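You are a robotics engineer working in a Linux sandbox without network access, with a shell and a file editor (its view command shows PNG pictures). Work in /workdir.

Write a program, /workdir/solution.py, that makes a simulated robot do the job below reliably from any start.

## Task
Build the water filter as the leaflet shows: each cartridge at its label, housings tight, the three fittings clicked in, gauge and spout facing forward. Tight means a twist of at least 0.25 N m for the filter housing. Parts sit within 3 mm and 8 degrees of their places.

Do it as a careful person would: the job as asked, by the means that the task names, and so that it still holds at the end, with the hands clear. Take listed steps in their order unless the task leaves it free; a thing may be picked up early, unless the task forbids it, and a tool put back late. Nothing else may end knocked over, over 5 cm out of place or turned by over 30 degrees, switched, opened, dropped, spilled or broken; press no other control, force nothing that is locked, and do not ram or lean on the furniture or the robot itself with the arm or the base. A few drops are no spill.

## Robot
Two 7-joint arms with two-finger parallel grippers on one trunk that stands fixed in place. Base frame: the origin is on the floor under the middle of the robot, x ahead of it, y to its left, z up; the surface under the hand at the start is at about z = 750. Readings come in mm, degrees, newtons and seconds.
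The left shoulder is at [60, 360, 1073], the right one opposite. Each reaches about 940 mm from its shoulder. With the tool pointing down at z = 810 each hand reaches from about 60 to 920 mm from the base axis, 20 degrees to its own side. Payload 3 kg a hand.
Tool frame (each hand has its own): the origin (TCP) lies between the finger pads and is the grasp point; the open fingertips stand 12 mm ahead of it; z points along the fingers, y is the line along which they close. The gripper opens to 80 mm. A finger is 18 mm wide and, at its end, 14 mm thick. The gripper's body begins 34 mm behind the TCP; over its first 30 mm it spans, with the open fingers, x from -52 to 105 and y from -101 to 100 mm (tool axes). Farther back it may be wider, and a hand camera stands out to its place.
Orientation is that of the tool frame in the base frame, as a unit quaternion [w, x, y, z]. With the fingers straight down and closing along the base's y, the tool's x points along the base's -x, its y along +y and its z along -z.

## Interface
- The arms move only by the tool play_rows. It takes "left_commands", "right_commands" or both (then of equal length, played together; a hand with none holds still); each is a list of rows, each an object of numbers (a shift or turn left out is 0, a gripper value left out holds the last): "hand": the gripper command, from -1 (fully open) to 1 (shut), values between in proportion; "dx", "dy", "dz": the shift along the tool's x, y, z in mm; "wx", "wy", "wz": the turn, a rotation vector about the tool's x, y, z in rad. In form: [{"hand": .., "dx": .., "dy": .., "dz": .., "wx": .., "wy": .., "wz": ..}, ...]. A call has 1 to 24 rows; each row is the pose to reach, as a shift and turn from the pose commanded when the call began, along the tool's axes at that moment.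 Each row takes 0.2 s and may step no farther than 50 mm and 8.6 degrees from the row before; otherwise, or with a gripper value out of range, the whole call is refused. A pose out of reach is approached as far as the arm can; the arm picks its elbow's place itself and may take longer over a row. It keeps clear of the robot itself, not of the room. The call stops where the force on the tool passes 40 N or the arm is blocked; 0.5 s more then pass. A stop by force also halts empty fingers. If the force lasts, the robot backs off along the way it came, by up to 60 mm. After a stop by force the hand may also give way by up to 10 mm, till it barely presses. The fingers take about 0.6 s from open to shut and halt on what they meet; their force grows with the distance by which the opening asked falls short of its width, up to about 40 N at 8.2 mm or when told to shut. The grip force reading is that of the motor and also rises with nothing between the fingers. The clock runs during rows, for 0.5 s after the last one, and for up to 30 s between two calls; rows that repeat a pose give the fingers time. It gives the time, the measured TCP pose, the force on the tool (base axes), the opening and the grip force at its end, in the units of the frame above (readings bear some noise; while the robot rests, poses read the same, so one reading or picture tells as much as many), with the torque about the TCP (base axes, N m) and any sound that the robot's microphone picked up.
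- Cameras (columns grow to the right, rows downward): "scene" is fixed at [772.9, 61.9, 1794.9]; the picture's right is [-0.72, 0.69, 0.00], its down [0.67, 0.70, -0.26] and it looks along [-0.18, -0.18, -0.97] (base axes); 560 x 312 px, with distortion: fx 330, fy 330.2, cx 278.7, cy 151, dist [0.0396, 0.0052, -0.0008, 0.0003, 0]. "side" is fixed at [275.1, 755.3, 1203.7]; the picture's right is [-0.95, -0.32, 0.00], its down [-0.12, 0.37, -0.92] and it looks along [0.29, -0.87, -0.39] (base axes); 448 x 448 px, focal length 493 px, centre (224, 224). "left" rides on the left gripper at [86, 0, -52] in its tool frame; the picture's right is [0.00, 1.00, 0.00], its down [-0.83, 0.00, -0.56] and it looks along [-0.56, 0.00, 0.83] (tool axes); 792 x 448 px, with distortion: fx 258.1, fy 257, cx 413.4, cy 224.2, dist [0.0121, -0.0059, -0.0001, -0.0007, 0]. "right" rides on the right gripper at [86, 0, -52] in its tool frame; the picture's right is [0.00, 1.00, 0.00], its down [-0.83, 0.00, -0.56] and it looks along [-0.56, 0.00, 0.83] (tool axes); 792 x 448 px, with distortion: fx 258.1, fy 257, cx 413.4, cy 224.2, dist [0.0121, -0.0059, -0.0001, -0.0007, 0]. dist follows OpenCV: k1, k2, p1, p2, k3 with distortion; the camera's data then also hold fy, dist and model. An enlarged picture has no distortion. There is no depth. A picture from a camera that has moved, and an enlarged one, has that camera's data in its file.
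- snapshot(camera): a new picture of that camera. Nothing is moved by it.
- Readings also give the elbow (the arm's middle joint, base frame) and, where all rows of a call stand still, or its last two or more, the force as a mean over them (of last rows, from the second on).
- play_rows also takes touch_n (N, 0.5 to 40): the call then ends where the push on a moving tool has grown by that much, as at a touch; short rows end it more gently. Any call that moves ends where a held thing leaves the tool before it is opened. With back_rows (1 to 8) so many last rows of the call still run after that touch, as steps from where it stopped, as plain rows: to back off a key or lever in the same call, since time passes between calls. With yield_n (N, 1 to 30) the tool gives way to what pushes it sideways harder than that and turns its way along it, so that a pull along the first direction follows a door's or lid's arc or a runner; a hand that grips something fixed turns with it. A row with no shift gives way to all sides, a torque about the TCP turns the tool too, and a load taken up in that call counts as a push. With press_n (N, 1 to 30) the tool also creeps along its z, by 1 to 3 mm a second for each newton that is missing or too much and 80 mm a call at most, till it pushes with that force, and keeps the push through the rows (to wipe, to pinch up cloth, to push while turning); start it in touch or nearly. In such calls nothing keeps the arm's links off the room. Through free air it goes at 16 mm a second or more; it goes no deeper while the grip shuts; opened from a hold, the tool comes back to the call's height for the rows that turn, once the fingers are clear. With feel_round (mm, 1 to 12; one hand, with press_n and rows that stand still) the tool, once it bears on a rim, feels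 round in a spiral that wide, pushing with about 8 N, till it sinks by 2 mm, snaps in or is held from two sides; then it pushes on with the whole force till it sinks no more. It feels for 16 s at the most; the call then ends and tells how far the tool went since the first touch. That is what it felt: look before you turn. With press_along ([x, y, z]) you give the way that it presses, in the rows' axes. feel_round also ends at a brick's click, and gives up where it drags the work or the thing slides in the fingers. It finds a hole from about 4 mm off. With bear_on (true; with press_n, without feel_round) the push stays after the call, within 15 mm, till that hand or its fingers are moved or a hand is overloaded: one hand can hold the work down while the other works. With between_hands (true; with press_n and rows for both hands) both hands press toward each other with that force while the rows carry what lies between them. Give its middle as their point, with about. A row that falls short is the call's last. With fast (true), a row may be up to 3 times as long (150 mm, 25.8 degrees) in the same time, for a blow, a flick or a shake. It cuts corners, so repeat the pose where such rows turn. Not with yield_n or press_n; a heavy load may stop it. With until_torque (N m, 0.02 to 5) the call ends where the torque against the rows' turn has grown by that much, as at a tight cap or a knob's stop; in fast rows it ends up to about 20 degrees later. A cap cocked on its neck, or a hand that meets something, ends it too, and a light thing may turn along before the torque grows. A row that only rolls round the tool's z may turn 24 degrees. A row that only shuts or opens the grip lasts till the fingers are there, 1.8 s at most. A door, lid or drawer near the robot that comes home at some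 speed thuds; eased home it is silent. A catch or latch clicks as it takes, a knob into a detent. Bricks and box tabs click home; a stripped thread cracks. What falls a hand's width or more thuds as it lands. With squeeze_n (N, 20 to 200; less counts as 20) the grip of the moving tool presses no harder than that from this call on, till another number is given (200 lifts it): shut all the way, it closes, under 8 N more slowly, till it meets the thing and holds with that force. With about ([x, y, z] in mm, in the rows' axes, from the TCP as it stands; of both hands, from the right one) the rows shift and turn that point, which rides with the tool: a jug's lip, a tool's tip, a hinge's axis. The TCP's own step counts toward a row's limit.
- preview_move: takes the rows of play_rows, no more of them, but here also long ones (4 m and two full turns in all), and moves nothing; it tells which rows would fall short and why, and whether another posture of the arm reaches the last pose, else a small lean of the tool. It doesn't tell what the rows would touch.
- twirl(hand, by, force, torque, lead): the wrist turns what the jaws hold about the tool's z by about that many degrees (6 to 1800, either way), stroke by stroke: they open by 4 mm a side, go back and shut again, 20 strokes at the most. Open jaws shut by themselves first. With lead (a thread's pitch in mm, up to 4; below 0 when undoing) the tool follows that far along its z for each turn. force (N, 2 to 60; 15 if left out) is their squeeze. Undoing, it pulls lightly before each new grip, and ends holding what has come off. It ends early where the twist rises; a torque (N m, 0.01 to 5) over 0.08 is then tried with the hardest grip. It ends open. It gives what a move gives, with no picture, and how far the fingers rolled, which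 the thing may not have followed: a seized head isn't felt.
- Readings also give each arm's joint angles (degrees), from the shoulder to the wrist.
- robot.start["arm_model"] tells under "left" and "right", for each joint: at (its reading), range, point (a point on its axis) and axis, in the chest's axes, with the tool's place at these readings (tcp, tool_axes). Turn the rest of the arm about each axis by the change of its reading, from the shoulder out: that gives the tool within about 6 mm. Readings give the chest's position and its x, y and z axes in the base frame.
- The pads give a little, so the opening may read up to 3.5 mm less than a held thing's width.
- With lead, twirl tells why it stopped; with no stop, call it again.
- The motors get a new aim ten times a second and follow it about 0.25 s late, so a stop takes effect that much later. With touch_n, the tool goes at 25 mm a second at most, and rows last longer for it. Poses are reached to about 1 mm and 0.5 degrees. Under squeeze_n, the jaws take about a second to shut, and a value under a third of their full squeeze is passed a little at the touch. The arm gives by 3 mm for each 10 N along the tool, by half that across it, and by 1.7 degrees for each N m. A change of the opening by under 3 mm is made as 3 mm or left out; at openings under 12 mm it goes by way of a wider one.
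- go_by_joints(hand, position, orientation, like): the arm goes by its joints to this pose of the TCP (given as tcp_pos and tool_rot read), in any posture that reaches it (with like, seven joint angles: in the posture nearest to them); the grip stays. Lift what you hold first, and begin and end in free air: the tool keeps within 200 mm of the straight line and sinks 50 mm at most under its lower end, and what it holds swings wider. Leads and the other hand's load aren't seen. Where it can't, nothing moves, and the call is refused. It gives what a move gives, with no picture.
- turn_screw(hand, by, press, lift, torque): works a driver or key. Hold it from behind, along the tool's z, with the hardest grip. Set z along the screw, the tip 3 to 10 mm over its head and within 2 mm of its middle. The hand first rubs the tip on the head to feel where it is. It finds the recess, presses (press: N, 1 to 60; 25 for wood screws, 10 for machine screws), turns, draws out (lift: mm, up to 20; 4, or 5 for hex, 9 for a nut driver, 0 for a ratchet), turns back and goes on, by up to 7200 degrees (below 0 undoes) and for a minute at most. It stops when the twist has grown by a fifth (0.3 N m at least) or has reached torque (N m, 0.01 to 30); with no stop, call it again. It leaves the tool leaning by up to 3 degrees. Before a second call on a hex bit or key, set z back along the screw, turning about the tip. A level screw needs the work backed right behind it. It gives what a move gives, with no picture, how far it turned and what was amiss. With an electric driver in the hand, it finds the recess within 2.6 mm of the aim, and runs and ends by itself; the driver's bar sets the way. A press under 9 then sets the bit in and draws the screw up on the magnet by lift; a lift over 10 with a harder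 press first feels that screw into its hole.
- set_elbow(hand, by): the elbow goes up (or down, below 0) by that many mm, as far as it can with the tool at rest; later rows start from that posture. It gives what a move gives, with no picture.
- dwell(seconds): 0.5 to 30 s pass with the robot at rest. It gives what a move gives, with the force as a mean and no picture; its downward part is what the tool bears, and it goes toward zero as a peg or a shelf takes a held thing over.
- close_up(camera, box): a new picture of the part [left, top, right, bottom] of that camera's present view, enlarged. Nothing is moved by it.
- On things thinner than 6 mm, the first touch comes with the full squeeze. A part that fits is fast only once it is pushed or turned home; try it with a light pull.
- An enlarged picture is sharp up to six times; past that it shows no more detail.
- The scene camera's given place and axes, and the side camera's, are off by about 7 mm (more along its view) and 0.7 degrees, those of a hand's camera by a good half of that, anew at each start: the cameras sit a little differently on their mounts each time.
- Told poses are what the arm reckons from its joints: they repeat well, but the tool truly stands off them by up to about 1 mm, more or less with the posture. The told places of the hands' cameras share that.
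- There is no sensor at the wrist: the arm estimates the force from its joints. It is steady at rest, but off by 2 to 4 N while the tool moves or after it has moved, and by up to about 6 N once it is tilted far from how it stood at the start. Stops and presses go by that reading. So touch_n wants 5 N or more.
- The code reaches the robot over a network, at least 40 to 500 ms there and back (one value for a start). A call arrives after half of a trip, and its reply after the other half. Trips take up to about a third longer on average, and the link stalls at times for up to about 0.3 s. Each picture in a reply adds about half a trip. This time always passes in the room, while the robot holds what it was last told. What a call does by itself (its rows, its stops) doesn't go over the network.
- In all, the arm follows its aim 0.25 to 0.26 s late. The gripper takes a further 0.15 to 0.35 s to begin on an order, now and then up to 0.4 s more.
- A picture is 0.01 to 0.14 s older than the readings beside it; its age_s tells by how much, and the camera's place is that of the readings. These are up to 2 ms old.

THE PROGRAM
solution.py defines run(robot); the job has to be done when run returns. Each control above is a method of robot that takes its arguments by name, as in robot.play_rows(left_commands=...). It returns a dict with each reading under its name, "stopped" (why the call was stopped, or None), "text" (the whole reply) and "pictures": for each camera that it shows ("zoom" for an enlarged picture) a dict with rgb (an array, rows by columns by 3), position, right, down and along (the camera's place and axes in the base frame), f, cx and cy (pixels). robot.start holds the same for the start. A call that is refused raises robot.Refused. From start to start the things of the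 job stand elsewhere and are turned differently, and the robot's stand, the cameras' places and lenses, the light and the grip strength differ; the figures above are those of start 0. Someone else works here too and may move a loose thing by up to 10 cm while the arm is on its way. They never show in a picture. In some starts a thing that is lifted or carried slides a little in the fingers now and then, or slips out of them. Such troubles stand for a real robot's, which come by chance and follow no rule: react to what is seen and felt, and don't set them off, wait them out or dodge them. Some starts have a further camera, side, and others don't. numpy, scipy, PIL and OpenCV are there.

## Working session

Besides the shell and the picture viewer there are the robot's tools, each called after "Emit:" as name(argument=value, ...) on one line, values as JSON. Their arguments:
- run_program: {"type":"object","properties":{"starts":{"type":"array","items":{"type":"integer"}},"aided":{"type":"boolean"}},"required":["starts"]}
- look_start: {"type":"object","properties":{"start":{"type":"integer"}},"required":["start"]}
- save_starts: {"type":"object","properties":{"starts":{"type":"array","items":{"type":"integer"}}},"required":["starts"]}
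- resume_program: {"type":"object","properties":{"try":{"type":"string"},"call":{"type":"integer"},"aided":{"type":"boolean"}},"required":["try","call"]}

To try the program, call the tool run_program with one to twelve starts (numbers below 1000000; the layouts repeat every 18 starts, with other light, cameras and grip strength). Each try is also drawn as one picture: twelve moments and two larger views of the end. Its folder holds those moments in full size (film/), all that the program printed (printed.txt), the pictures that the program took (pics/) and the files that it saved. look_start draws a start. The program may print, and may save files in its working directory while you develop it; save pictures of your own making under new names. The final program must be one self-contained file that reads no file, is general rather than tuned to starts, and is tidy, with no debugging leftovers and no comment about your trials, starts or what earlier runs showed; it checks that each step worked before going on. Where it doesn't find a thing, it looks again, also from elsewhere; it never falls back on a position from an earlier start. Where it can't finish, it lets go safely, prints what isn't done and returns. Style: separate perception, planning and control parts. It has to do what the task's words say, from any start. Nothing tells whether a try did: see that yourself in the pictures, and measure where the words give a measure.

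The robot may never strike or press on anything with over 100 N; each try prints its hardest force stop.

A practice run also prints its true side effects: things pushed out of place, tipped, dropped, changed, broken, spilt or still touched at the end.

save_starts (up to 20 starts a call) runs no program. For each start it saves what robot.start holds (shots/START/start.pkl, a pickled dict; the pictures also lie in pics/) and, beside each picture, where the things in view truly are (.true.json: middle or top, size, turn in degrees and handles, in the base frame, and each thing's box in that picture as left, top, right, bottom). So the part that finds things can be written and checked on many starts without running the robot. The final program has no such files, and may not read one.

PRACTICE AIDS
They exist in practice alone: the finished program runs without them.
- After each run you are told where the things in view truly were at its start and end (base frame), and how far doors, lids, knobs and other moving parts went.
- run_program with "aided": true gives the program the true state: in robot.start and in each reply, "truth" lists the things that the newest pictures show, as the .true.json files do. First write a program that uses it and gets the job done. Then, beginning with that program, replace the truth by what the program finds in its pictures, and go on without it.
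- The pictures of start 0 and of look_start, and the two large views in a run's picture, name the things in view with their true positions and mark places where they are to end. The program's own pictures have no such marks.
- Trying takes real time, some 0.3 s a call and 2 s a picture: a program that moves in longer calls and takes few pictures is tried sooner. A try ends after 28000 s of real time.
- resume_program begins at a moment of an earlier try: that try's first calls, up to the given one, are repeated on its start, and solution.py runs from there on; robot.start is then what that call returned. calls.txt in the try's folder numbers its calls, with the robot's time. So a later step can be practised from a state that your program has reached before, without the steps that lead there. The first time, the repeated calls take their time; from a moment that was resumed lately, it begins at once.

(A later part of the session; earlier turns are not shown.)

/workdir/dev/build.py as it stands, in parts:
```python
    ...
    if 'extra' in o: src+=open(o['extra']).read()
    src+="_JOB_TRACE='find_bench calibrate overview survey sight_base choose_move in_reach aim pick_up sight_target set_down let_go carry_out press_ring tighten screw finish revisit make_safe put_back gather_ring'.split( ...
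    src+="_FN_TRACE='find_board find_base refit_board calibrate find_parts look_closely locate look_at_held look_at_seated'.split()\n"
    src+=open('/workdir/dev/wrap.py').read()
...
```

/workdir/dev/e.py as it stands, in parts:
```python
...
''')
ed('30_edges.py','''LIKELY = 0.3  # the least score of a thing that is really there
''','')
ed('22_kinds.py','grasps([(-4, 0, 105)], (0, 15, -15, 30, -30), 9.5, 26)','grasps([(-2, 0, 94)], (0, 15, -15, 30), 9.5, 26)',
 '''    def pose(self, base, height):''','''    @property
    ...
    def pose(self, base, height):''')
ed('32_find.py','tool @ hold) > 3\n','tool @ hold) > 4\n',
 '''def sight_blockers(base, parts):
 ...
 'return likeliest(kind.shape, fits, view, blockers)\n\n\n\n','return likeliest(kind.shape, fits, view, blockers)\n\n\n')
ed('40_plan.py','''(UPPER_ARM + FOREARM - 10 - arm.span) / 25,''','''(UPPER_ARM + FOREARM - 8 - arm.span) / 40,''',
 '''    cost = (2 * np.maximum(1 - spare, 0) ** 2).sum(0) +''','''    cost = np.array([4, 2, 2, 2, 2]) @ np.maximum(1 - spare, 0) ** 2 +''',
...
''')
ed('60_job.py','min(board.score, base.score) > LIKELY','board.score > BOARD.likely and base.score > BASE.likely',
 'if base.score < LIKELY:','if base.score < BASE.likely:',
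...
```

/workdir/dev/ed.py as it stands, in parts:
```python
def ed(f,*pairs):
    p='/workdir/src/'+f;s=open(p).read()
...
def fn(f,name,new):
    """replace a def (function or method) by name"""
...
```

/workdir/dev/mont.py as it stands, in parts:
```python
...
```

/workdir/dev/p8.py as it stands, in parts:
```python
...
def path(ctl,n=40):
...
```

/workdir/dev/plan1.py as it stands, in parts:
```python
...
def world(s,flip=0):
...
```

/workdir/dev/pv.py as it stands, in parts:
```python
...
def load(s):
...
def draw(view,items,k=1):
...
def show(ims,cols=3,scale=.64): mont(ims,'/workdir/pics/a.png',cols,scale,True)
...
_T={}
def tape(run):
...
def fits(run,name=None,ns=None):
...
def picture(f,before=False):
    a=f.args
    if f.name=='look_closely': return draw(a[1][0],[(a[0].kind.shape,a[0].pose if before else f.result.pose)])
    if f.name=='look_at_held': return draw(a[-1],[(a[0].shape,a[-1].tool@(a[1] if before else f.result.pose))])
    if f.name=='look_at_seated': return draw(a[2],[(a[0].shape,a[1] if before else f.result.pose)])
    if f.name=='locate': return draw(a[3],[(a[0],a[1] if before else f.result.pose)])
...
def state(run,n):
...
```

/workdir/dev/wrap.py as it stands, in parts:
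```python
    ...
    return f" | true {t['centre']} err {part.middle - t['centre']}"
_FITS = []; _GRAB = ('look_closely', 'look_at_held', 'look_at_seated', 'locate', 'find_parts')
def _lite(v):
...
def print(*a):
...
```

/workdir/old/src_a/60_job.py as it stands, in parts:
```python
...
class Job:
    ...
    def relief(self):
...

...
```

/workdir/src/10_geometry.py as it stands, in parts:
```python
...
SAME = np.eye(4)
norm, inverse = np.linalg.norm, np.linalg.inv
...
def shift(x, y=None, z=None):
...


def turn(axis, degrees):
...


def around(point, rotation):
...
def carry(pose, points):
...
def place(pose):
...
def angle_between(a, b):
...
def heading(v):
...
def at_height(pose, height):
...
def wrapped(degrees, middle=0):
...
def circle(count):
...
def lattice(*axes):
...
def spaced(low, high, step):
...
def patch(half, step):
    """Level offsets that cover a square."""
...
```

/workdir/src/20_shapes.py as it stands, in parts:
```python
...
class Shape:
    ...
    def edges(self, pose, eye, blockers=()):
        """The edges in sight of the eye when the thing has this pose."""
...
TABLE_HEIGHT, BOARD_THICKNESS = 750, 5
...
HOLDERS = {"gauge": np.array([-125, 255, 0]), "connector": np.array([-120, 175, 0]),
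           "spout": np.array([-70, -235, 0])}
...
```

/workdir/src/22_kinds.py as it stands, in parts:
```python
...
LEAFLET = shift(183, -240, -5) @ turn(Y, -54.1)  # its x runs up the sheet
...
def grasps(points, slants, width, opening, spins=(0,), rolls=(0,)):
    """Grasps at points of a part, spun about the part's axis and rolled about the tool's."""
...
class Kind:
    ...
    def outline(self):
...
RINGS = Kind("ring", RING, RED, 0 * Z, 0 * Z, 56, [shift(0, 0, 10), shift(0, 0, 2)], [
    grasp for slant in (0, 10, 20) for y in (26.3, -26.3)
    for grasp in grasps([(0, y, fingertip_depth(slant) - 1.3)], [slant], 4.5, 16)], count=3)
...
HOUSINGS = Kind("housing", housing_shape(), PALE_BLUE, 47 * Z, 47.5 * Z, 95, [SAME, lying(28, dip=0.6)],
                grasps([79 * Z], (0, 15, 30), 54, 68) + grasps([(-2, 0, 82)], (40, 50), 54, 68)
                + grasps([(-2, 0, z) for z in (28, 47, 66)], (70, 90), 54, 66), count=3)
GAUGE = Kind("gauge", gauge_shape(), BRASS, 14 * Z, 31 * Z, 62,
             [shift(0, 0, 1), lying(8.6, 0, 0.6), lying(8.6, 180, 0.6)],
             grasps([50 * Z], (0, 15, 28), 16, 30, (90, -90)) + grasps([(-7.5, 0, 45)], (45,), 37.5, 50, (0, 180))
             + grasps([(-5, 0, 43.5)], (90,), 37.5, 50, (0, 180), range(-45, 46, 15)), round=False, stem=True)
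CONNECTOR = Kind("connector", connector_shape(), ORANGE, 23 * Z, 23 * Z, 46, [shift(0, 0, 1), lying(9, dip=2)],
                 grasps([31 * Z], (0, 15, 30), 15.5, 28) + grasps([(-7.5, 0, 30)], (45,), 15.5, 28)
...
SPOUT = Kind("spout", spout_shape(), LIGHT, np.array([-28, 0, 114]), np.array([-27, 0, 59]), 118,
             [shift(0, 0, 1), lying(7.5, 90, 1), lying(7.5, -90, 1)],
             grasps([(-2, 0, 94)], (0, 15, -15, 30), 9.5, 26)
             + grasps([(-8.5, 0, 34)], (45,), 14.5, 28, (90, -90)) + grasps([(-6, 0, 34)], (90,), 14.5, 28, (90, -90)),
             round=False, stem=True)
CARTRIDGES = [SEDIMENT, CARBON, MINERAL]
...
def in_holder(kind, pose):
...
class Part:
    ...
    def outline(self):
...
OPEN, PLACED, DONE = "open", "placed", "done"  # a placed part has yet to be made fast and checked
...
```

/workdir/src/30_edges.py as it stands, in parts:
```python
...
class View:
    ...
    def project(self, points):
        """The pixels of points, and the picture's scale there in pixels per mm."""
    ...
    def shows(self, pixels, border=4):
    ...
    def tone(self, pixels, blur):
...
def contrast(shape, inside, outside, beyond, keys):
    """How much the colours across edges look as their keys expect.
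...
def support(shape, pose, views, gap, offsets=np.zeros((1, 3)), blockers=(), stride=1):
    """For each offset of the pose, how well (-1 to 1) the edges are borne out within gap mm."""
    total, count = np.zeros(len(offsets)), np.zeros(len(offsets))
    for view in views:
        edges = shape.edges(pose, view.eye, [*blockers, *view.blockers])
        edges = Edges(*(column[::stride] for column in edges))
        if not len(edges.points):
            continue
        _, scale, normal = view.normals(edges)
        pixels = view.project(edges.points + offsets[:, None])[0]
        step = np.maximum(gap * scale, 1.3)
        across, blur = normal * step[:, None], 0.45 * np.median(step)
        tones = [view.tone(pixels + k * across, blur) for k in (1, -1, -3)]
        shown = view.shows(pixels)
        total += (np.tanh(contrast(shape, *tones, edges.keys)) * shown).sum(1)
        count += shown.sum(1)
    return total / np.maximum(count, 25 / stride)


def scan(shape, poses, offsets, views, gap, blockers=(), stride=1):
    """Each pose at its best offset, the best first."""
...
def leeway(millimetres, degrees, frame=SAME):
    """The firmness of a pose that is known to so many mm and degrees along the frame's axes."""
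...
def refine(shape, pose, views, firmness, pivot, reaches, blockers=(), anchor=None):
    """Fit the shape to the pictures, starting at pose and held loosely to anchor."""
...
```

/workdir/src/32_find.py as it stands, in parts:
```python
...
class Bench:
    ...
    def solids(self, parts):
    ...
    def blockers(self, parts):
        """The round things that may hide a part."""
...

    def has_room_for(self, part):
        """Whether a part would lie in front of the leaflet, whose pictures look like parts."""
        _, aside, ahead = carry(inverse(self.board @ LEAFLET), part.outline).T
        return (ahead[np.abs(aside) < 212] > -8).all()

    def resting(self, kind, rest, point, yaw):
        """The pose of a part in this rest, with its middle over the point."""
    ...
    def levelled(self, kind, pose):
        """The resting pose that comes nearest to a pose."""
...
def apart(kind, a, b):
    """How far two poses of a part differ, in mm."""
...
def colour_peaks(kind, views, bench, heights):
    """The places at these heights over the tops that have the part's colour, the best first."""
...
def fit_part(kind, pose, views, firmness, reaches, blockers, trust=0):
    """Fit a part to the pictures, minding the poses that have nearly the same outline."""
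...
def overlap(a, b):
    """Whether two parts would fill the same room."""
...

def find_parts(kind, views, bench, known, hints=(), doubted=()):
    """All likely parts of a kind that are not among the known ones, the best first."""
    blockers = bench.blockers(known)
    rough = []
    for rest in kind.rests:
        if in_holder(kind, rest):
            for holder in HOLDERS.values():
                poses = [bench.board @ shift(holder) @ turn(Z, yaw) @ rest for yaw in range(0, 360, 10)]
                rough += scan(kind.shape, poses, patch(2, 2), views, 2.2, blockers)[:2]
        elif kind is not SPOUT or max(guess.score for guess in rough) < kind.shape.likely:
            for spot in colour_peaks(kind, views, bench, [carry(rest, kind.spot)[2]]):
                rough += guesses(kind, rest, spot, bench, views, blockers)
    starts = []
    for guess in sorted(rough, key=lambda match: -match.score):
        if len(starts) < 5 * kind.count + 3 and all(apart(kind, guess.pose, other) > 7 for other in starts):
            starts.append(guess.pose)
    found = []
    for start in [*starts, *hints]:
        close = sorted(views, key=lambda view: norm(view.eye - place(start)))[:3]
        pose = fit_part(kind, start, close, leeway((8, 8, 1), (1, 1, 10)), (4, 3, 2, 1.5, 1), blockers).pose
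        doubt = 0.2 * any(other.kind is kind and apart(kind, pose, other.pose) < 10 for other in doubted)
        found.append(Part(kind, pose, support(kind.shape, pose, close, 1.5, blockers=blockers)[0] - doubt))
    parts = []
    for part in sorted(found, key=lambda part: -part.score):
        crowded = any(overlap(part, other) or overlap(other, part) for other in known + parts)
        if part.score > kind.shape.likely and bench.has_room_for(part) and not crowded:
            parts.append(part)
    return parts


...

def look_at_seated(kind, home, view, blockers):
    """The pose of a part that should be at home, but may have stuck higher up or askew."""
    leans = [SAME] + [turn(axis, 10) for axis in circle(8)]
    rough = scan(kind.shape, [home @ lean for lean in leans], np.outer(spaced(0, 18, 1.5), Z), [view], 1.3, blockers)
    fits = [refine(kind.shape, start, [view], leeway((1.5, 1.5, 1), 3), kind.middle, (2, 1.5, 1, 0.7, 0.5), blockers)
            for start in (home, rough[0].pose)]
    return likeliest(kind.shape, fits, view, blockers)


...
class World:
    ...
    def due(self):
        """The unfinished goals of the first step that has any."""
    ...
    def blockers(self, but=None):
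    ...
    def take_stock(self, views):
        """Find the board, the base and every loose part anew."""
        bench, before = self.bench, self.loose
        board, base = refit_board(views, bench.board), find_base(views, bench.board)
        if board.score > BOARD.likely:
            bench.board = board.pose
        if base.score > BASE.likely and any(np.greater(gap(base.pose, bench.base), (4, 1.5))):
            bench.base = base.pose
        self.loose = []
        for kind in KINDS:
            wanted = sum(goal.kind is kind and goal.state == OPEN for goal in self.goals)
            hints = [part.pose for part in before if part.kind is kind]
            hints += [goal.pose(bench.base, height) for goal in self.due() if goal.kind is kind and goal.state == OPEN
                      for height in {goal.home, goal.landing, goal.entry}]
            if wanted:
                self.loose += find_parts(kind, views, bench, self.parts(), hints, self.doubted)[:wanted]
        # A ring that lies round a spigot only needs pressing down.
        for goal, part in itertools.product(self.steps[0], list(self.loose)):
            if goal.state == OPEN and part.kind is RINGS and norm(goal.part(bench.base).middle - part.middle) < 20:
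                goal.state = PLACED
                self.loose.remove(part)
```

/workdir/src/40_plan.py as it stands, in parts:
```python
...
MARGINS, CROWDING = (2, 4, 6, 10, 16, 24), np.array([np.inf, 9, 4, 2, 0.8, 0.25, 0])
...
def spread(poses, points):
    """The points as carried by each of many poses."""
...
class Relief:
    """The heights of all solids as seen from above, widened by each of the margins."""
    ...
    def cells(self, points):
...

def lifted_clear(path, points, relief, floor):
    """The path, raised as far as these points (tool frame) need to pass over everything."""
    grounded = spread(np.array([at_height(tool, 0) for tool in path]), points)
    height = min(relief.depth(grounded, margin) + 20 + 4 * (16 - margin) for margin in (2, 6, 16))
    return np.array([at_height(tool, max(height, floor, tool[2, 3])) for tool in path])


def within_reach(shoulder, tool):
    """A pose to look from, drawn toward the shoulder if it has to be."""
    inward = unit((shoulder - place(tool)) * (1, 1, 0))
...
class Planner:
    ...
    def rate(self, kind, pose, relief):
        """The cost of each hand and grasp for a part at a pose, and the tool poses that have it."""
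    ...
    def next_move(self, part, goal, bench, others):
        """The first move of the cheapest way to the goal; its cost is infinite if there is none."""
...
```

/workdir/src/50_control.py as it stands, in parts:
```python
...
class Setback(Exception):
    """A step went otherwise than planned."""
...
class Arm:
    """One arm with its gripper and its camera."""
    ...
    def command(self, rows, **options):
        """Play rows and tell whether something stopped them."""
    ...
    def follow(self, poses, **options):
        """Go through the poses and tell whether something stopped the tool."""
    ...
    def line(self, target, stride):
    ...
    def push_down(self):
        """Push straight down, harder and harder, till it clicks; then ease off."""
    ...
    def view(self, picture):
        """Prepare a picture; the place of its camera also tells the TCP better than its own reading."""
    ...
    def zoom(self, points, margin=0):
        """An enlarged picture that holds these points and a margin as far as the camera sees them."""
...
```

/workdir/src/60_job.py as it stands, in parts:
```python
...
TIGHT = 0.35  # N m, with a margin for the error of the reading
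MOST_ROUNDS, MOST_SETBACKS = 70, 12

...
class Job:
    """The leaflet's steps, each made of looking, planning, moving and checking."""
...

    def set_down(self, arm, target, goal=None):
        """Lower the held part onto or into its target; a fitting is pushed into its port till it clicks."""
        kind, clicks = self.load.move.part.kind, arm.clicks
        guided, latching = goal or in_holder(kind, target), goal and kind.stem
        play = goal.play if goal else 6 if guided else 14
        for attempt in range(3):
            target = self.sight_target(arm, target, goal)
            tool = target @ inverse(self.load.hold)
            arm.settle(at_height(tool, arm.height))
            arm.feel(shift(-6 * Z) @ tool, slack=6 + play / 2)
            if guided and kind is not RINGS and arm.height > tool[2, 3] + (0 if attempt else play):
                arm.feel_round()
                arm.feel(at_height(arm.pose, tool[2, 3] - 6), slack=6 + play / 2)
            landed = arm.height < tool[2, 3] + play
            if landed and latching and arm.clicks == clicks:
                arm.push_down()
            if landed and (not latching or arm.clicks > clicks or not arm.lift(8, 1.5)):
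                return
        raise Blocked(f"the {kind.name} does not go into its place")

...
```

View /workdir/pics/a.png

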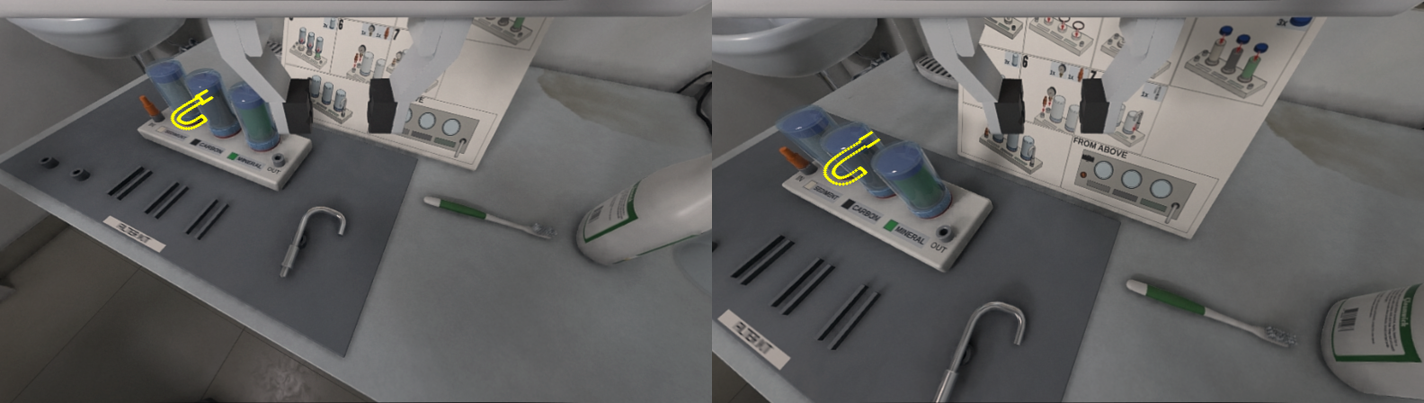

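```bash
cd /workdir/dev; python - <<'E'
from ed import *
ed('30_edges.py','''        tones = [view.tone(pixels + k * across, blur) for k in (1, -1, -3)]
        shown = view.shows(pixels)
        total += (np.tanh(contrast(shape, *tones, edges.keys)) * shown).sum(1)
''','''        borne = np.tanh(contrast(shape, *(view.tone(pixels + k * across, blur) for k in (1, -1, -3)), edges.keys))
        if shape.chrome:  # any change of colour counts, but in clutter there is as much along the edge
            along = across[:, ::-1] * (1, -1)
            borne -= 0.7 * np.tanh(5 * norm(view.tone(pixels + along, blur) - view.tone(pixels - along, blur), axis=-1))
        shown = view.shows(pixels)
        total += (borne * shown).sum(1)
''')
E
cat > a.py <<'E'
from pv import *
from pv import _T
f=list(fits('022_start48',['find_parts'],[645]))[0]
kind,views,bench,known,hints,doubted=f.args
b=bench.blockers(known);t=time.time();out=[]
for spot in carry(bench.board, lattice((-130,-10,120), spaced(-360, 360, 120), [0])):
    poses=[bench.resting(kind,rest,spot,yaw) for rest in kind.rests[1:] for yaw in range(0,360,12)]
    near=sorted(views,key=lambda v:norm(v.eye-spot))[:2]
    out+=scan(kind.shape,poses,patch(60,5),near,3.5,b,3)[:1]
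print(time.time()-t)
for g in sorted(out,key=lambda g:-g.score)[:6]: print(round(g.score,2),np.round(Part(kind,g.pose).middle))
for d in sorted(glob.glob('/workdir/runs/023*')):
    run=os.path.basename(d);s=[]
    for f in fits(run,['find_parts','look_closely','look_at_held']):
        k=f.args[0].kind if f.name=='look_closely' else f.args[0]
        if k is not SPOUT: continue
        if f.name=='find_parts':
            if f.result: p=f.result[0];vs=sorted(f.args[1],key=lambda v:norm(v.eye-place(p.pose)))[:3];s.append(f"S{p.score:.2f}>{support(k.shape,p.pose,vs,1.5,blockers=f.args[2].blockers(f.args[3]))[0]:.2f}")
        elif f.name=='look_closely': s.append(f"C{f.result.score:.2f}>{support(k.shape,f.result.pose,f.args[1],.8,blockers=f.args[3])[0]:.2f}")
        else: v=f.args[-1];s.append(f"H{f.result.score:.2f}>{support(k.shape,v.tool@f.result.pose,[v],.8)[0]:.2f}")
    print(run,*s);_T.clear()
E
python a.py
```

```text
21.64230227470398
0.51 [835. 204. 761.]
0.47 [ 625. -191.  761.]
0.44 [569. 394. 756.]
0.4 [809. 394. 756.]
0.39 [ 545. -236.  756.]
0.39 [835. 359. 761.]
023_start46 S0.65>0.38 S0.69>0.43 S0.64>0.37 S0.60>0.32 S0.71>0.47 S0.66>0.40 S0.64>0.36
023_start49 S0.63>0.35 S0.64>0.38 S0.64>0.37 C0.73>0.49 H0.50>0.10
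023_start50 S0.65>0.42 S0.70>0.43 S0.63>0.37 S0.63>0.40 S0.69>0.43 C0.72>0.50 H0.66>0.20
023_start51 S0.61>0.36 S0.68>0.41 C0.73>0.51 H0.71>0.24
023_start52 S0.66>0.39 S0.66>0.32 C0.75>0.51 H0.53>0.10
023_start53 S0.64>0.40 S0.69>0.41 S0.64>0.38 S0.65>0.40 S0.70>0.44 C0.73>0.48 H0.62>0.23
```

```bash
cd /workdir/dev; python - <<'E'
from ed import *
ed('30_edges.py','''        borne = np.tanh(contrast(shape, *(view.tone(pixels + k * across, blur) for k in (1, -1, -3)), edges.keys))
''','''        step = contrast(shape, *(view.tone(pixels + k * across, blur) for k in (1, -1, -3)), edges.keys)
''','''            borne -= 0.7 * np.tanh(5 * norm(view.tone(pixels + along, blur) - view.tone(pixels - along, blur), axis=-1))
''','''            step -= 3 * norm(view.tone(pixels + along, blur) - view.tone(pixels - along, blur), axis=-1)
''','(borne * shown)','(np.tanh(step) * shown)')
E
python a.py
```

```text
20.365322589874268
0.61 [835. 204. 761.]
0.61 [ 625. -191.  761.]
0.5 [569. 394. 756.]
0.47 [809. 394. 756.]
0.45 [835. 359. 761.]
0.44 [ 545. -236.  756.]
023_start46 S0.65>0.47 S0.69>0.54 S0.64>0.46 S0.60>0.39 S0.71>0.56 S0.66>0.51 S0.64>0.45
023_start49 S0.63>0.44 S0.64>0.46 S0.64>0.47 C0.73>0.62 H0.50>0.13
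023_start50 S0.65>0.52 S0.70>0.53 S0.63>0.47 S0.63>0.51 S0.69>0.51 C0.72>0.63 H0.66>0.27
023_start51 S0.61>0.46 S0.68>0.48 C0.73>0.64 H0.71>0.29
023_start52 S0.66>0.49 S0.66>0.41 C0.75>0.66 H0.53>0.12
023_start53 S0.64>0.50 S0.69>0.49 S0.64>0.46 S0.65>0.51 S0.70>0.52 C0.73>0.64 H0.62>0.36
```

```bash
cd /workdir/dev; python - <<'E'
from ed import *
fn('32_find.py','guesses','''
def nearest(views, point):
    return sorted(views, key=lambda view: norm(view.eye - point))[:3]


def guesses(kind, rest, spot, bench, views, blockers):
    """The likeliest poses of a part in one rest with its coloured spot near this one."""
    step = 10 if kind.size > 70 else 15
    yaws = [0] if kind.round and rest[2, 2] ** 2 > 0.5 else range(0, 180 if kind in CARTRIDGES else 360, step)
    poses = [bench.resting(kind, rest, spot + carry(turn(Z, yaw) @ rest, kind.middle)
                           - carry(turn(Z, yaw) @ rest, kind.spot), yaw) for yaw in yaws]
    offsets = patch(60, 5) if kind.shape.chrome else patch(20, 4) if kind.size > 70 else patch(9, 3)
    return scan(kind.shape, poses, offsets, nearest(views, spot), 3.5 if kind.size > 70 else 2.2, blockers, 2)[:2]


def propped(kind, pose, views, blockers):
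    """The likeliest pose, near a level one, of a part that leans on something."""
    for angles, reach, step in (((15, 30, 45), 16, 4), ((8,), 4, 2)):
        middle, ticks = carry(pose, kind.middle), spaced(-reach, reach, step)
        turns = [SAME, turn(Z, 10), turn(Z, -10)] + [turn(axis, angle) for axis in circle(8) for angle in angles]
        best = scan(kind.shape, [around(middle, tipped) @ pose for tipped in turns],
                    lattice(ticks, ticks, ticks + reach / 4), nearest(views, middle), 0.8 * step, blockers, 2)[0]
        pose = best.pose
    return best


def rough_poses(kind, views, bench, blockers, thorough):
    """Poses worth a fit, the best first; a thorough search also covers how a dropped part may lie."""
    rough = []
    for rest in kind.rests:
        spots = []
        if in_holder(kind, rest):
            for holder in HOLDERS.values():
                poses = [bench.board @ shift(holder) @ turn(Z, yaw) @ rest for yaw in range(0, 360, 10)]
                rough += scan(kind.shape, poses, patch(2, 2), views, 2.2, blockers)[:2]
        elif not kind.shape.chrome:
            spots = colour_peaks(kind, views, bench, carry(rest, kind.spot)[2] + np.array([0, 20][:1 + thorough]))
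        elif thorough:  # chrome has no colour of its own
            spots = carry(bench.board, lattice((-130, -10, 120), spaced(-360, 360, 120), [0]))
        for spot in spots:
            rough += guesses(kind, rest, spot, bench, views, blockers)
    rough = distinct(kind, rough, 12 + 5 * kind.count if thorough else 3 + 5 * kind.count)
    if thorough:
        return distinct(kind, [propped(kind, pose, views, blockers) for pose in rough], 3 + 3 * kind.count)
    return rough


def distinct(kind, matches, count):
    poses = []
    for match in sorted(matches, key=lambda match: -match.score):
        if len(poses) < count and all(apart(kind, match.pose, other) > 7 for other in poses):
            poses.append(match.pose)
    return poses
''')
fn('32_find.py','find_parts','''
def find_parts(kind, views, bench, known, hints=(), doubted=(), thorough=False):
    """All likely parts of a kind that are not among the known ones, the best first."""
    blockers, found = bench.blockers(known), []
    firmness = leeway(8, 10) if thorough else leeway((8, 8, 1), (1, 1, 10))
    for start in [*rough_poses(kind, views, bench, blockers, thorough), *hints]:
        close = nearest(views, place(start))
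        pose = fit_part(kind, start, close, firmness, (4, 3, 2, 1.5, 1), blockers).pose
        score = support(kind.shape, pose, close, 1.5, blockers=blockers)[0]
        rested = bench.levelled(kind, pose)
        if apart(kind, pose, rested) < 4:
            pose = rested
        elif thorough:  # so free a fit finds more edges by chance
            score -= 0.07
        doubt = 0.2 * any(other.kind is kind and apart(kind, pose, other.pose) < 10 for other in doubted)
        found.append(Part(kind, pose, score - doubt))
    parts = []
    for part in sorted(found, key=lambda part: -part.score):
        crowded = any(overlap(part, other) or overlap(other, part) for other in known + parts)
        if part.score > kind.shape.likely and bench.has_room_for(part) and not crowded:
            parts.append(part)
    return parts
''')
fn('32_find.py','has_room_for','''
    def has_room_for(self, part):
        """Whether a part would lie over the table, and in front of the leaflet, whose pictures look like parts."""
        _, aside, ahead = carry(inverse(self.board @ LEAFLET), part.outline).T
        return (ahead[np.abs(aside) < 212] > -8).all() and part.outline[:, 2].min() > TABLE_HEIGHT - 6
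''')
ed('32_find.py','''            if wanted:
                self.loose += find_parts(kind, views, bench, self.parts(), hints, self.doubted)[:wanted]
''','''            parts = find_parts(kind, views, bench, self.parts(), hints, self.doubted)[:wanted] if wanted else []
            plain = sum(part.score > kind.shape.likely + 0.2 for part in parts)
            if plain < wanted and any(goal.kind is kind for goal in self.due()):
                hints += [part.pose for part in parts]
                parts = find_parts(kind, views, bench, self.parts(), hints, self.doubted, True)[:wanted]
            self.loose += parts
''')
E
cat > a.py <<'E'
from pv import *
ims=[]
for run,n,k in (('022_start48',645,SPOUT),('022_start42',153,RINGS),('022_start42',127,RINGS),('023_start52',34,HOUSINGS),('023_start46',687,GAUGE)):
    f=[f for f in fits(run,['find_parts'],[n]) if f.args[0] is k][0]
    kind,views,bench,known,hints,doubted=f.args
    tr={str(t['centre']) for v in next(x for x in tape(run)['fits'] if x['n']==n and x['name']=='find_parts')['args'][1] for t in tape(run)['tape'][v[1]][2]['truth'] if k.name in t['name'] and 'centre' in t}
    t=time.time();ps=find_parts(kind,views,bench,known,(),(),True)
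    print(run,n,tr,round(time.time()-t),[(np.round(p.middle).tolist(),round(p.score,2),round(angle_between(p.pose[:3,2],Z))) for p in ps[:4]])
    if ps and len(ims)<3:
        p=ps[0];v=nearest(views,p.middle)[0];im=draw(v,[(kind.shape,p.pose)],3);u=(v.project(p.middle)[0]*3).astype(int)
        ims.append(np.pad(im,((200,200),(250,250),(0,0)))[u[1]:u[1]+400,u[0]:u[0]+500])
show(ims,3,.8)
E
python a.py
```

```text
022_start48 645 {'[627.0, -194.0, 767.0]'} 63 [([626.0, -194.0, 764.0], np.float64(0.47), 88)]
022_start42 153 {'[808.0, 150.0, 783.0]', '[808.0, 65.0, 783.0]', '[724.0, 131.0, 776.0]'} 13 [([725.0, 129.0, 777.0], np.float64(0.68), 43)]
022_start42 127 {'[808.0, 150.0, 783.0]', '[808.0, 65.0, 783.0]', '[724.0, 131.0, 776.0]'} 14 [([725.0, 130.0, 777.0], np.float64(0.66), 43)]
023_start52 34 {'[700.0, -100.0, 802.0]', '[620.0, -142.0, 802.0]', '[727.0, -219.0, 782.0]'} 30 [([730.0, -220.0, 783.0], np.float64(0.71), 91), ([700.0, -100.0, 802.0], np.float64(0.58), 0), ([620.0, -143.0, 802.0], np.float64(0.47), 0)]
023_start46 687 {'[357.0, 103.0, 8.0]'} 18 []
```

View /workdir/pics/a.png

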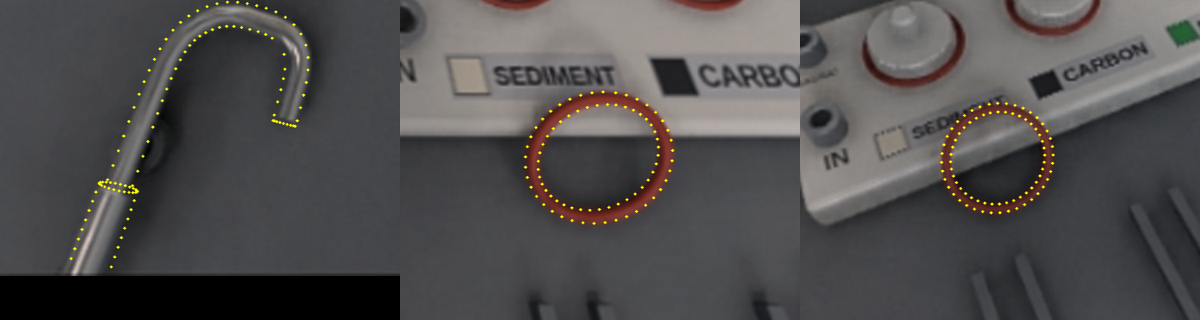

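```bash
cd /workdir/dev; python - <<'E'
from ed import *
fn('40_plan.py','depth','''
    def depth(self, clouds, margin):
        """For each cloud of points, how far it reaches under the top of anything within the margin."""
        return (self.layers[MARGINS.index(margin)][self.cells(clouds)] - clouds[..., 2]).max(-1)
''')
fn('40_plan.py','lifted_clear','''
def lifted_clear(path, points, relief, floor):
    """The path, raised in gentle slopes as far as these points (tool frame) need to pass over everything."""
    grounded = spread(np.array([at_height(tool, 0) for tool in path]), points)
    needs = np.min([relief.depth(grounded, margin) + 20 + 4 * (16 - margin) for margin in (2, 6, 16)], 0)
    steps = np.abs(np.subtract.outer(range(len(path)), range(len(path))))
    heights = (needs - 20 * np.maximum(steps - 1, 0)).max(1)
    return np.array([at_height(tool, max(height, floor, tool[2, 3])) for tool, height in zip(path, heights)])
''')
ed('22_kinds.py','''grasps([(-5, 0, 43.5)], (90,), 37.5, 50, (0, 180), range(-45, 46, 15)), round=False, stem=True)''',
'''grasps([(-5, 0, 43.5)], (90,), 37.5, 50, (0, 180), range(-45, 46, 15))
             + grasps([(-6, 0, 14)], (90,), 16, 26, (0, 180)), round=False, stem=True)''',
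'grasps([(-2, 0, 94)]','grasps([(-4, 0, 99)]')
ed('32_find.py','''def look_at_seated(''','''def look_at_facing(kind, pose, view, blockers):
    """The pose of a fitting that stands in its port, but may have turned in the fingers."""
    turns = [pose @ turn(Z, yaw) for yaw in range(-24, 25, 2)]
    rough = scan(kind.shape, turns, np.outer(spaced(-4, 4, 2), Z), [view], 1, blockers)[0].pose
    return refine(kind.shape, rough, [view], leeway((0.3, 0.3, 2), (0.3, 0.3, 5)), 0 * Z, (1, 0.7, 0.5, 0.4), blockers)


def look_at_seated(''')
ed('60_job.py','''            if landed and latching and arm.clicks == clicks:
                arm.push_down()
''','''            if landed and latching and arm.clicks == clicks:
                self.face_forward(arm, target)
                arm.push_down()
''','''    def set_down(self''','''    def face_forward(self, arm, target):
        """Turn a spout that stands in its port the right way, as it is fast once it has clicked."""
        kind = self.load.move.part.kind
        for _ in range(3 if kind is SPOUT else 0):
            standing = at_height(target, (arm.pose @ self.load.hold)[2, 3])
            seen = look_at_facing(kind, standing, arm.zoom(carry(standing, kind.outline), 15), self.world.blockers())
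            askew = wrapped(heading(seen.pose[:3, 0]) - heading(target[:3, 0]))
            if seen.score < kind.shape.likely or abs(askew) < 2.5:
                return
            arm.line(around(place(target), turn(Z, -askew)) @ arm.commanded, 3)

    def set_down(self''')
E
sed -i "s/'look_at_seated', 'locate'/'look_at_seated', 'look_at_facing', 'locate'/" wrap.py; sed -i "s/look_at_held look_at_seated'/look_at_held look_at_seated look_at_facing'/; s/put_back gather_ring/put_back face_forward/" build.py
sed -i "s/if f.name=='look_at_seated': return/if f.name in('look_at_seated','look_at_facing'): return/" pv.py
cat > a.py <<'E'
from pv import *
for run,n,k in (('022_start48',645,SPOUT),('022_start42',153,RINGS),('023_start50',546,GAUGE),('023_start46',587,GAUGE)):
    f=[f for f in fits(run,['find_parts'],[n]) if f.args[0] is k][0]
    kind,views,bench,known,hints,doubted=f.args
    p=find_parts(kind,views,bench,known,(),(),k is not GAUGE)[0]
    w,pl=state(run,n+1);goal=[g for g in w.goals if g.kind is k and g.state==OPEN][0];pl.shunned=[]
    others=[q for q in w.parts() if q.kind is not k or norm(q.middle-p.middle)>60 and k is RINGS]
    c,t=pl.rate(k,p.pose,Relief(bench.solids(others)))
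    m=pl.next_move(p,goal,bench,others)
    print(run,np.isfinite(c).sum(),c.min(),m.cost,m.side,m.grasp.slant,m.grasp.width,place(m.pick),m.pick[:3,2],bool(m.goal))
E
python a.py; python mock.py 1 0 0 6 2>&1 | tail -5
```

```text
022_start48 5 2.0952530398376084 19.455803404286417 right 45 14.5 [ 595.22 -173.93  773.89] [-0.68 -0.1  -0.73] False
022_start42 24 3.0323054249815264 7.288275301695105 right 20 4.5 [709.43 104.46 780.31] [ 0.41  0.12 -0.91] True
023_start50 3 1.6220417811176577 19.303350579019277 left 90 16 [458.5  311.27 769.45] [-0.01  0.01 -1.  ] False
023_start46 9 0.33104470104223166 14.66690623531781 left 45 37.5 [550.21 267.   770.63] [ 0.45 -0.55 -0.7 ] False
The water filter is built.
0 t987 calls421 pics120 cpu88 [1090, 1090, 1090] 3
The water filter is built.
6 t953 calls397 pics107 cpu41 [1090, 1090, 1090] 3
```

```bash
cd /workdir/runs; for f in 02[23]*/log.txt; do grep -n -B12 'left the tool\|no longer in' $f | grep -v 'park\|preview' | awk -v f=${f:4:7} '/pick_up\(/{match($0,/Move\([a-z]+/);k=substr($0,RSTART+5,RLENGTH-5)} /left the tool/{match($0,/#[0-9]+ t[0-9]+ . [0-9]+r/);a=substr($0,RSTART,RLENGTH);match($0,/-> \[[^]]*\]/);b=substr($0,RSTART,RLENGTH);match($0,/STOP.*/);print f,k,a,b,substr($0,RSTART,45)}'; done; grep -h 'left the tool' 02[23]*/log.txt | wc -l; grep -c 'slipped\|no longer' 02[23]*/printed.txt | grep -v ':0'; grep -h -B6 'slipped' 022*/log.txt | grep STOP | cut -c1-200 | head
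```

```text
0
022_start48/printed.txt:1
023_start46/printed.txt:1
023_start49/printed.txt:1
023_start51/printed.txt:1
023_start53/printed.txt:2
      #383 t806 r 23r dx18.10 dy1.78 dz-55.43 wx-0.02 wy-0.02 wz2.30  -> [719.2, -222.0, 856.4] F[0.9, 1.7, 1.7] T[-0.14, -0.13, 0.13] w14.1 STOP stopped in row 21 (right hand): the held
```

```bash
cd /workdir/runs; for f in 02[23]*/log.txt; do grep -h 'carry_out(\|hand1.00\|the held' $f | grep -B2 'the held' | sed 's/^ *//; s/ z\[[^]]*\]//g; s/ F\[.*STOP//; s/yaw[-0-9.]*//g' | cut -c1-170; done; grep -h 'Setback' 022*/printed.txt | sed 's/.*Setback://' | sort | uniq -c
```

```text
carry_out(Move(housing[710.7, -214.9, 780.4]  s0.53 right cost14.5 slant90 w54 pick[711.1 -215.2 782.4 ] drop[715.9 -208.2 784.5 ] stop))
#381 t800 r 1r hand1.00  -> [708.2, -212.7, 784.4] F[0.6, 0.7, 0.7] T[-0.06, -0.06, 0.09] w53.6 
#383 t806 r 23r dx18.10 dy1.78 dz-55.43 wx-0.02 wy-0.02 wz2.30  -> [719.2, -222.0, 856.4] stopped in row 21 (right hand): the held
carry_out(Move(gauge[571.5, 138.2, 787.0]  s1.00 left cost3.7 slant15 w16 pick[571.5 138.2 806.0 ] drop[778.3 102.5 832.8 ] GOAL))
#659 t1362 l 1r hand1.00  -> [570.9, 139.4, 805.7] F[-1.0, -0.3, -0.8] T[-0.23, -0.5, 0.07] w15.5 
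#661 t1365 l 18r dx13.50 dy208.36 dz-138.58 wx-0.15 wy0.01 wz-0.50  -> [571.6, 139.6, 892.0] stopped in row 4 (left hand): the held t
carry_out(Move(housing[619.0, -192.4, 805.1]  s0.58 right cost1.1 slant0 w54 pick[619.2 -192.3 836.6 ] drop[655.5 64.2 872.5 ] GOAL))
#313 t550 r 1r hand1.00  -> [619.9, -191.8, 833.5] F[0.8, -1.6, 0.9] T[0.05, 0.23, 0.22] w54.0 
#315 t555 r 20r dx-142.69 dy240.49 dz-128.62 wx-0.01 wy0.01 wz-0.53  -> [642.3, -71.2, 978.7] stopped in row 14 (right hand): the held heard: thud
carry_out(Move(sediment[777.2, 231.6, 791.5]  s0.61 left cost0.8 slant0 w39 pick[780.2 231.5 814.3 ] drop[655.9 50.6 856.0 ] GOAL))
#163 t321 l 1r hand1.00  -> [782.8, 229.9, 813.4] F[0.9, 0.9, 1.0] T[0.09, 0.02, 0.05] w39.4 
#165 t326 l 13r dx71.95 dy-215.68 dz-44.10 wx-0.07 wy-0.13 wz0.48  -> [724.8, 124.2, 891.3] stopped in row 10 (left hand): the held 
carry_out(Move(carbon[629.7, 279.1, 793.2]  s0.80 left cost0.8 slant0 w39 pick[629.4 279.3 816.2 ] drop[656.6 64.0 855.9 ] GOAL))
#140 t254 l 1r hand1.00  -> [629.6, 280.0, 815.9] F[1.3, -1.9, 0.3] T[0.21, -0.01, 0.07] w39.4 
#142 t257 l 14r dx-86.39 dy-219.04 dz-58.04 wy0.01 wz0.52  -> [628.9, 280.2, 891.1] stopped in row 4 (left hand): the held t
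--
carry_out(Move(sediment[853.2, 179.1, 788.9]  s0.56 left cost2.7 slant15 w39 pick[853.0 179.1 811.9 ] drop[656.5 149.3 855.9 ] GOAL))
#186 t358 l 1r hand1.00  -> [854.2, 180.1, 811.5] F[-0.5, -0.5, 1.8] T[0.08, -0.01, 0.05] w39.4 
#188 t364 l 17r dx158.97 dy-51.38 dz-118.46 wx0.27 wz1.01  -> [718.3, 142.4, 899.4] stopped in row 15 (left hand): the held 
      1  a part slipped out of the fingers.
      4  no housing is seen where a hand can take it.
      3  no ring is seen where a hand can take it.
      1  no sediment is seen where a hand can take it.
     18  the connector does not go into its place.
      1  the fingers did not close on the cap.
      1  the fingers did not close on the gauge.
      1  the fingers did not close on the housing.
      1  the fingers met something beside the housing.
     11  the housing is not seen in the fingers.
      2  the housing is not where it was.
      4  the left arm fell short of its aim.
      4  the right arm fell short of its aim.
      1  the ring is not seen in the fingers.
      1  the spout does not go into its place.
      1  the spout is not where it was.
```

```bash
cd /workdir/dev; cat > drop.py <<'E'

# ---- DEV: drop parts on purpose, to practise the recovery ----
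import random as _rnd
_DROP = dict(p=0.55, kinds=None, armed=False, last=None, rng=None)
_pick0, _fly0 = Job.pick_up, Arm.fly
def pick_up(job, arm, move, tool):
    _pick0(job, arm, move, tool)
    if _DROP['rng'] is None: _DROP['rng'] = _rnd.Random(int(abs(arm.shoulder.sum() + arm.easy_joints.sum()) * 1000 + move.part.middle.sum() * 1000))
    key = (move.part.kind.name, sum(g.state == DONE for g in job.world.goals))
    p = _DROP['p'] * (0.6 if move.part.kind is RINGS else 1)
    _DROP['armed'] = key != _DROP['last'] and _DROP['rng'].random() < p and (not _DROP['kinds'] or key[0] in _DROP['kinds']) and key
def _fly(arm, *legs):
    if not (_DROP['armed'] and arm.shut): return _fly0(arm, *legs)
    _DROP['last'], _DROP['armed'] = _DROP['armed'], False
    poses = [pose for leg in legs for pose in [*leg, leg[-1], leg[-1]]]
    k = _DROP['rng'].randrange(0, len(poses) - 1)
    head = max(k - 12, 0)
    if head: arm.follow(poses[:head])
    rows = arm.rows(poses[max(head - 1, 0):k + 3] + [poses[min(k + 2, len(poses) - 1)]] * 2)
    rows[k - max(head - 1, 0)]['hand'] = float(np.clip(1 - 2 * (arm.width + 9) / 80, -1, 1))
    arm.command(rows)
    raise Setback(f"DROP {_DROP['last'][0]} row {k}/{len(poses)} at {np.round(place(arm.pose)).tolist()}")
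Job.pick_up, Arm.fly = pick_up, _fly
E
cd ..; python dev/build.py extra=dev/drop.py setbacks=30 tmax=3000; sed -i 's/^MOST_ROUNDS, MOST_SETBACKS = 70, 12/MOST_ROUNDS, MOST_SETBACKS = 110, 20/' src/60_job.py; python dev/build.py extra=dev/drop.py setbacks=30 tmax=3000
```

```text
(no output)
```

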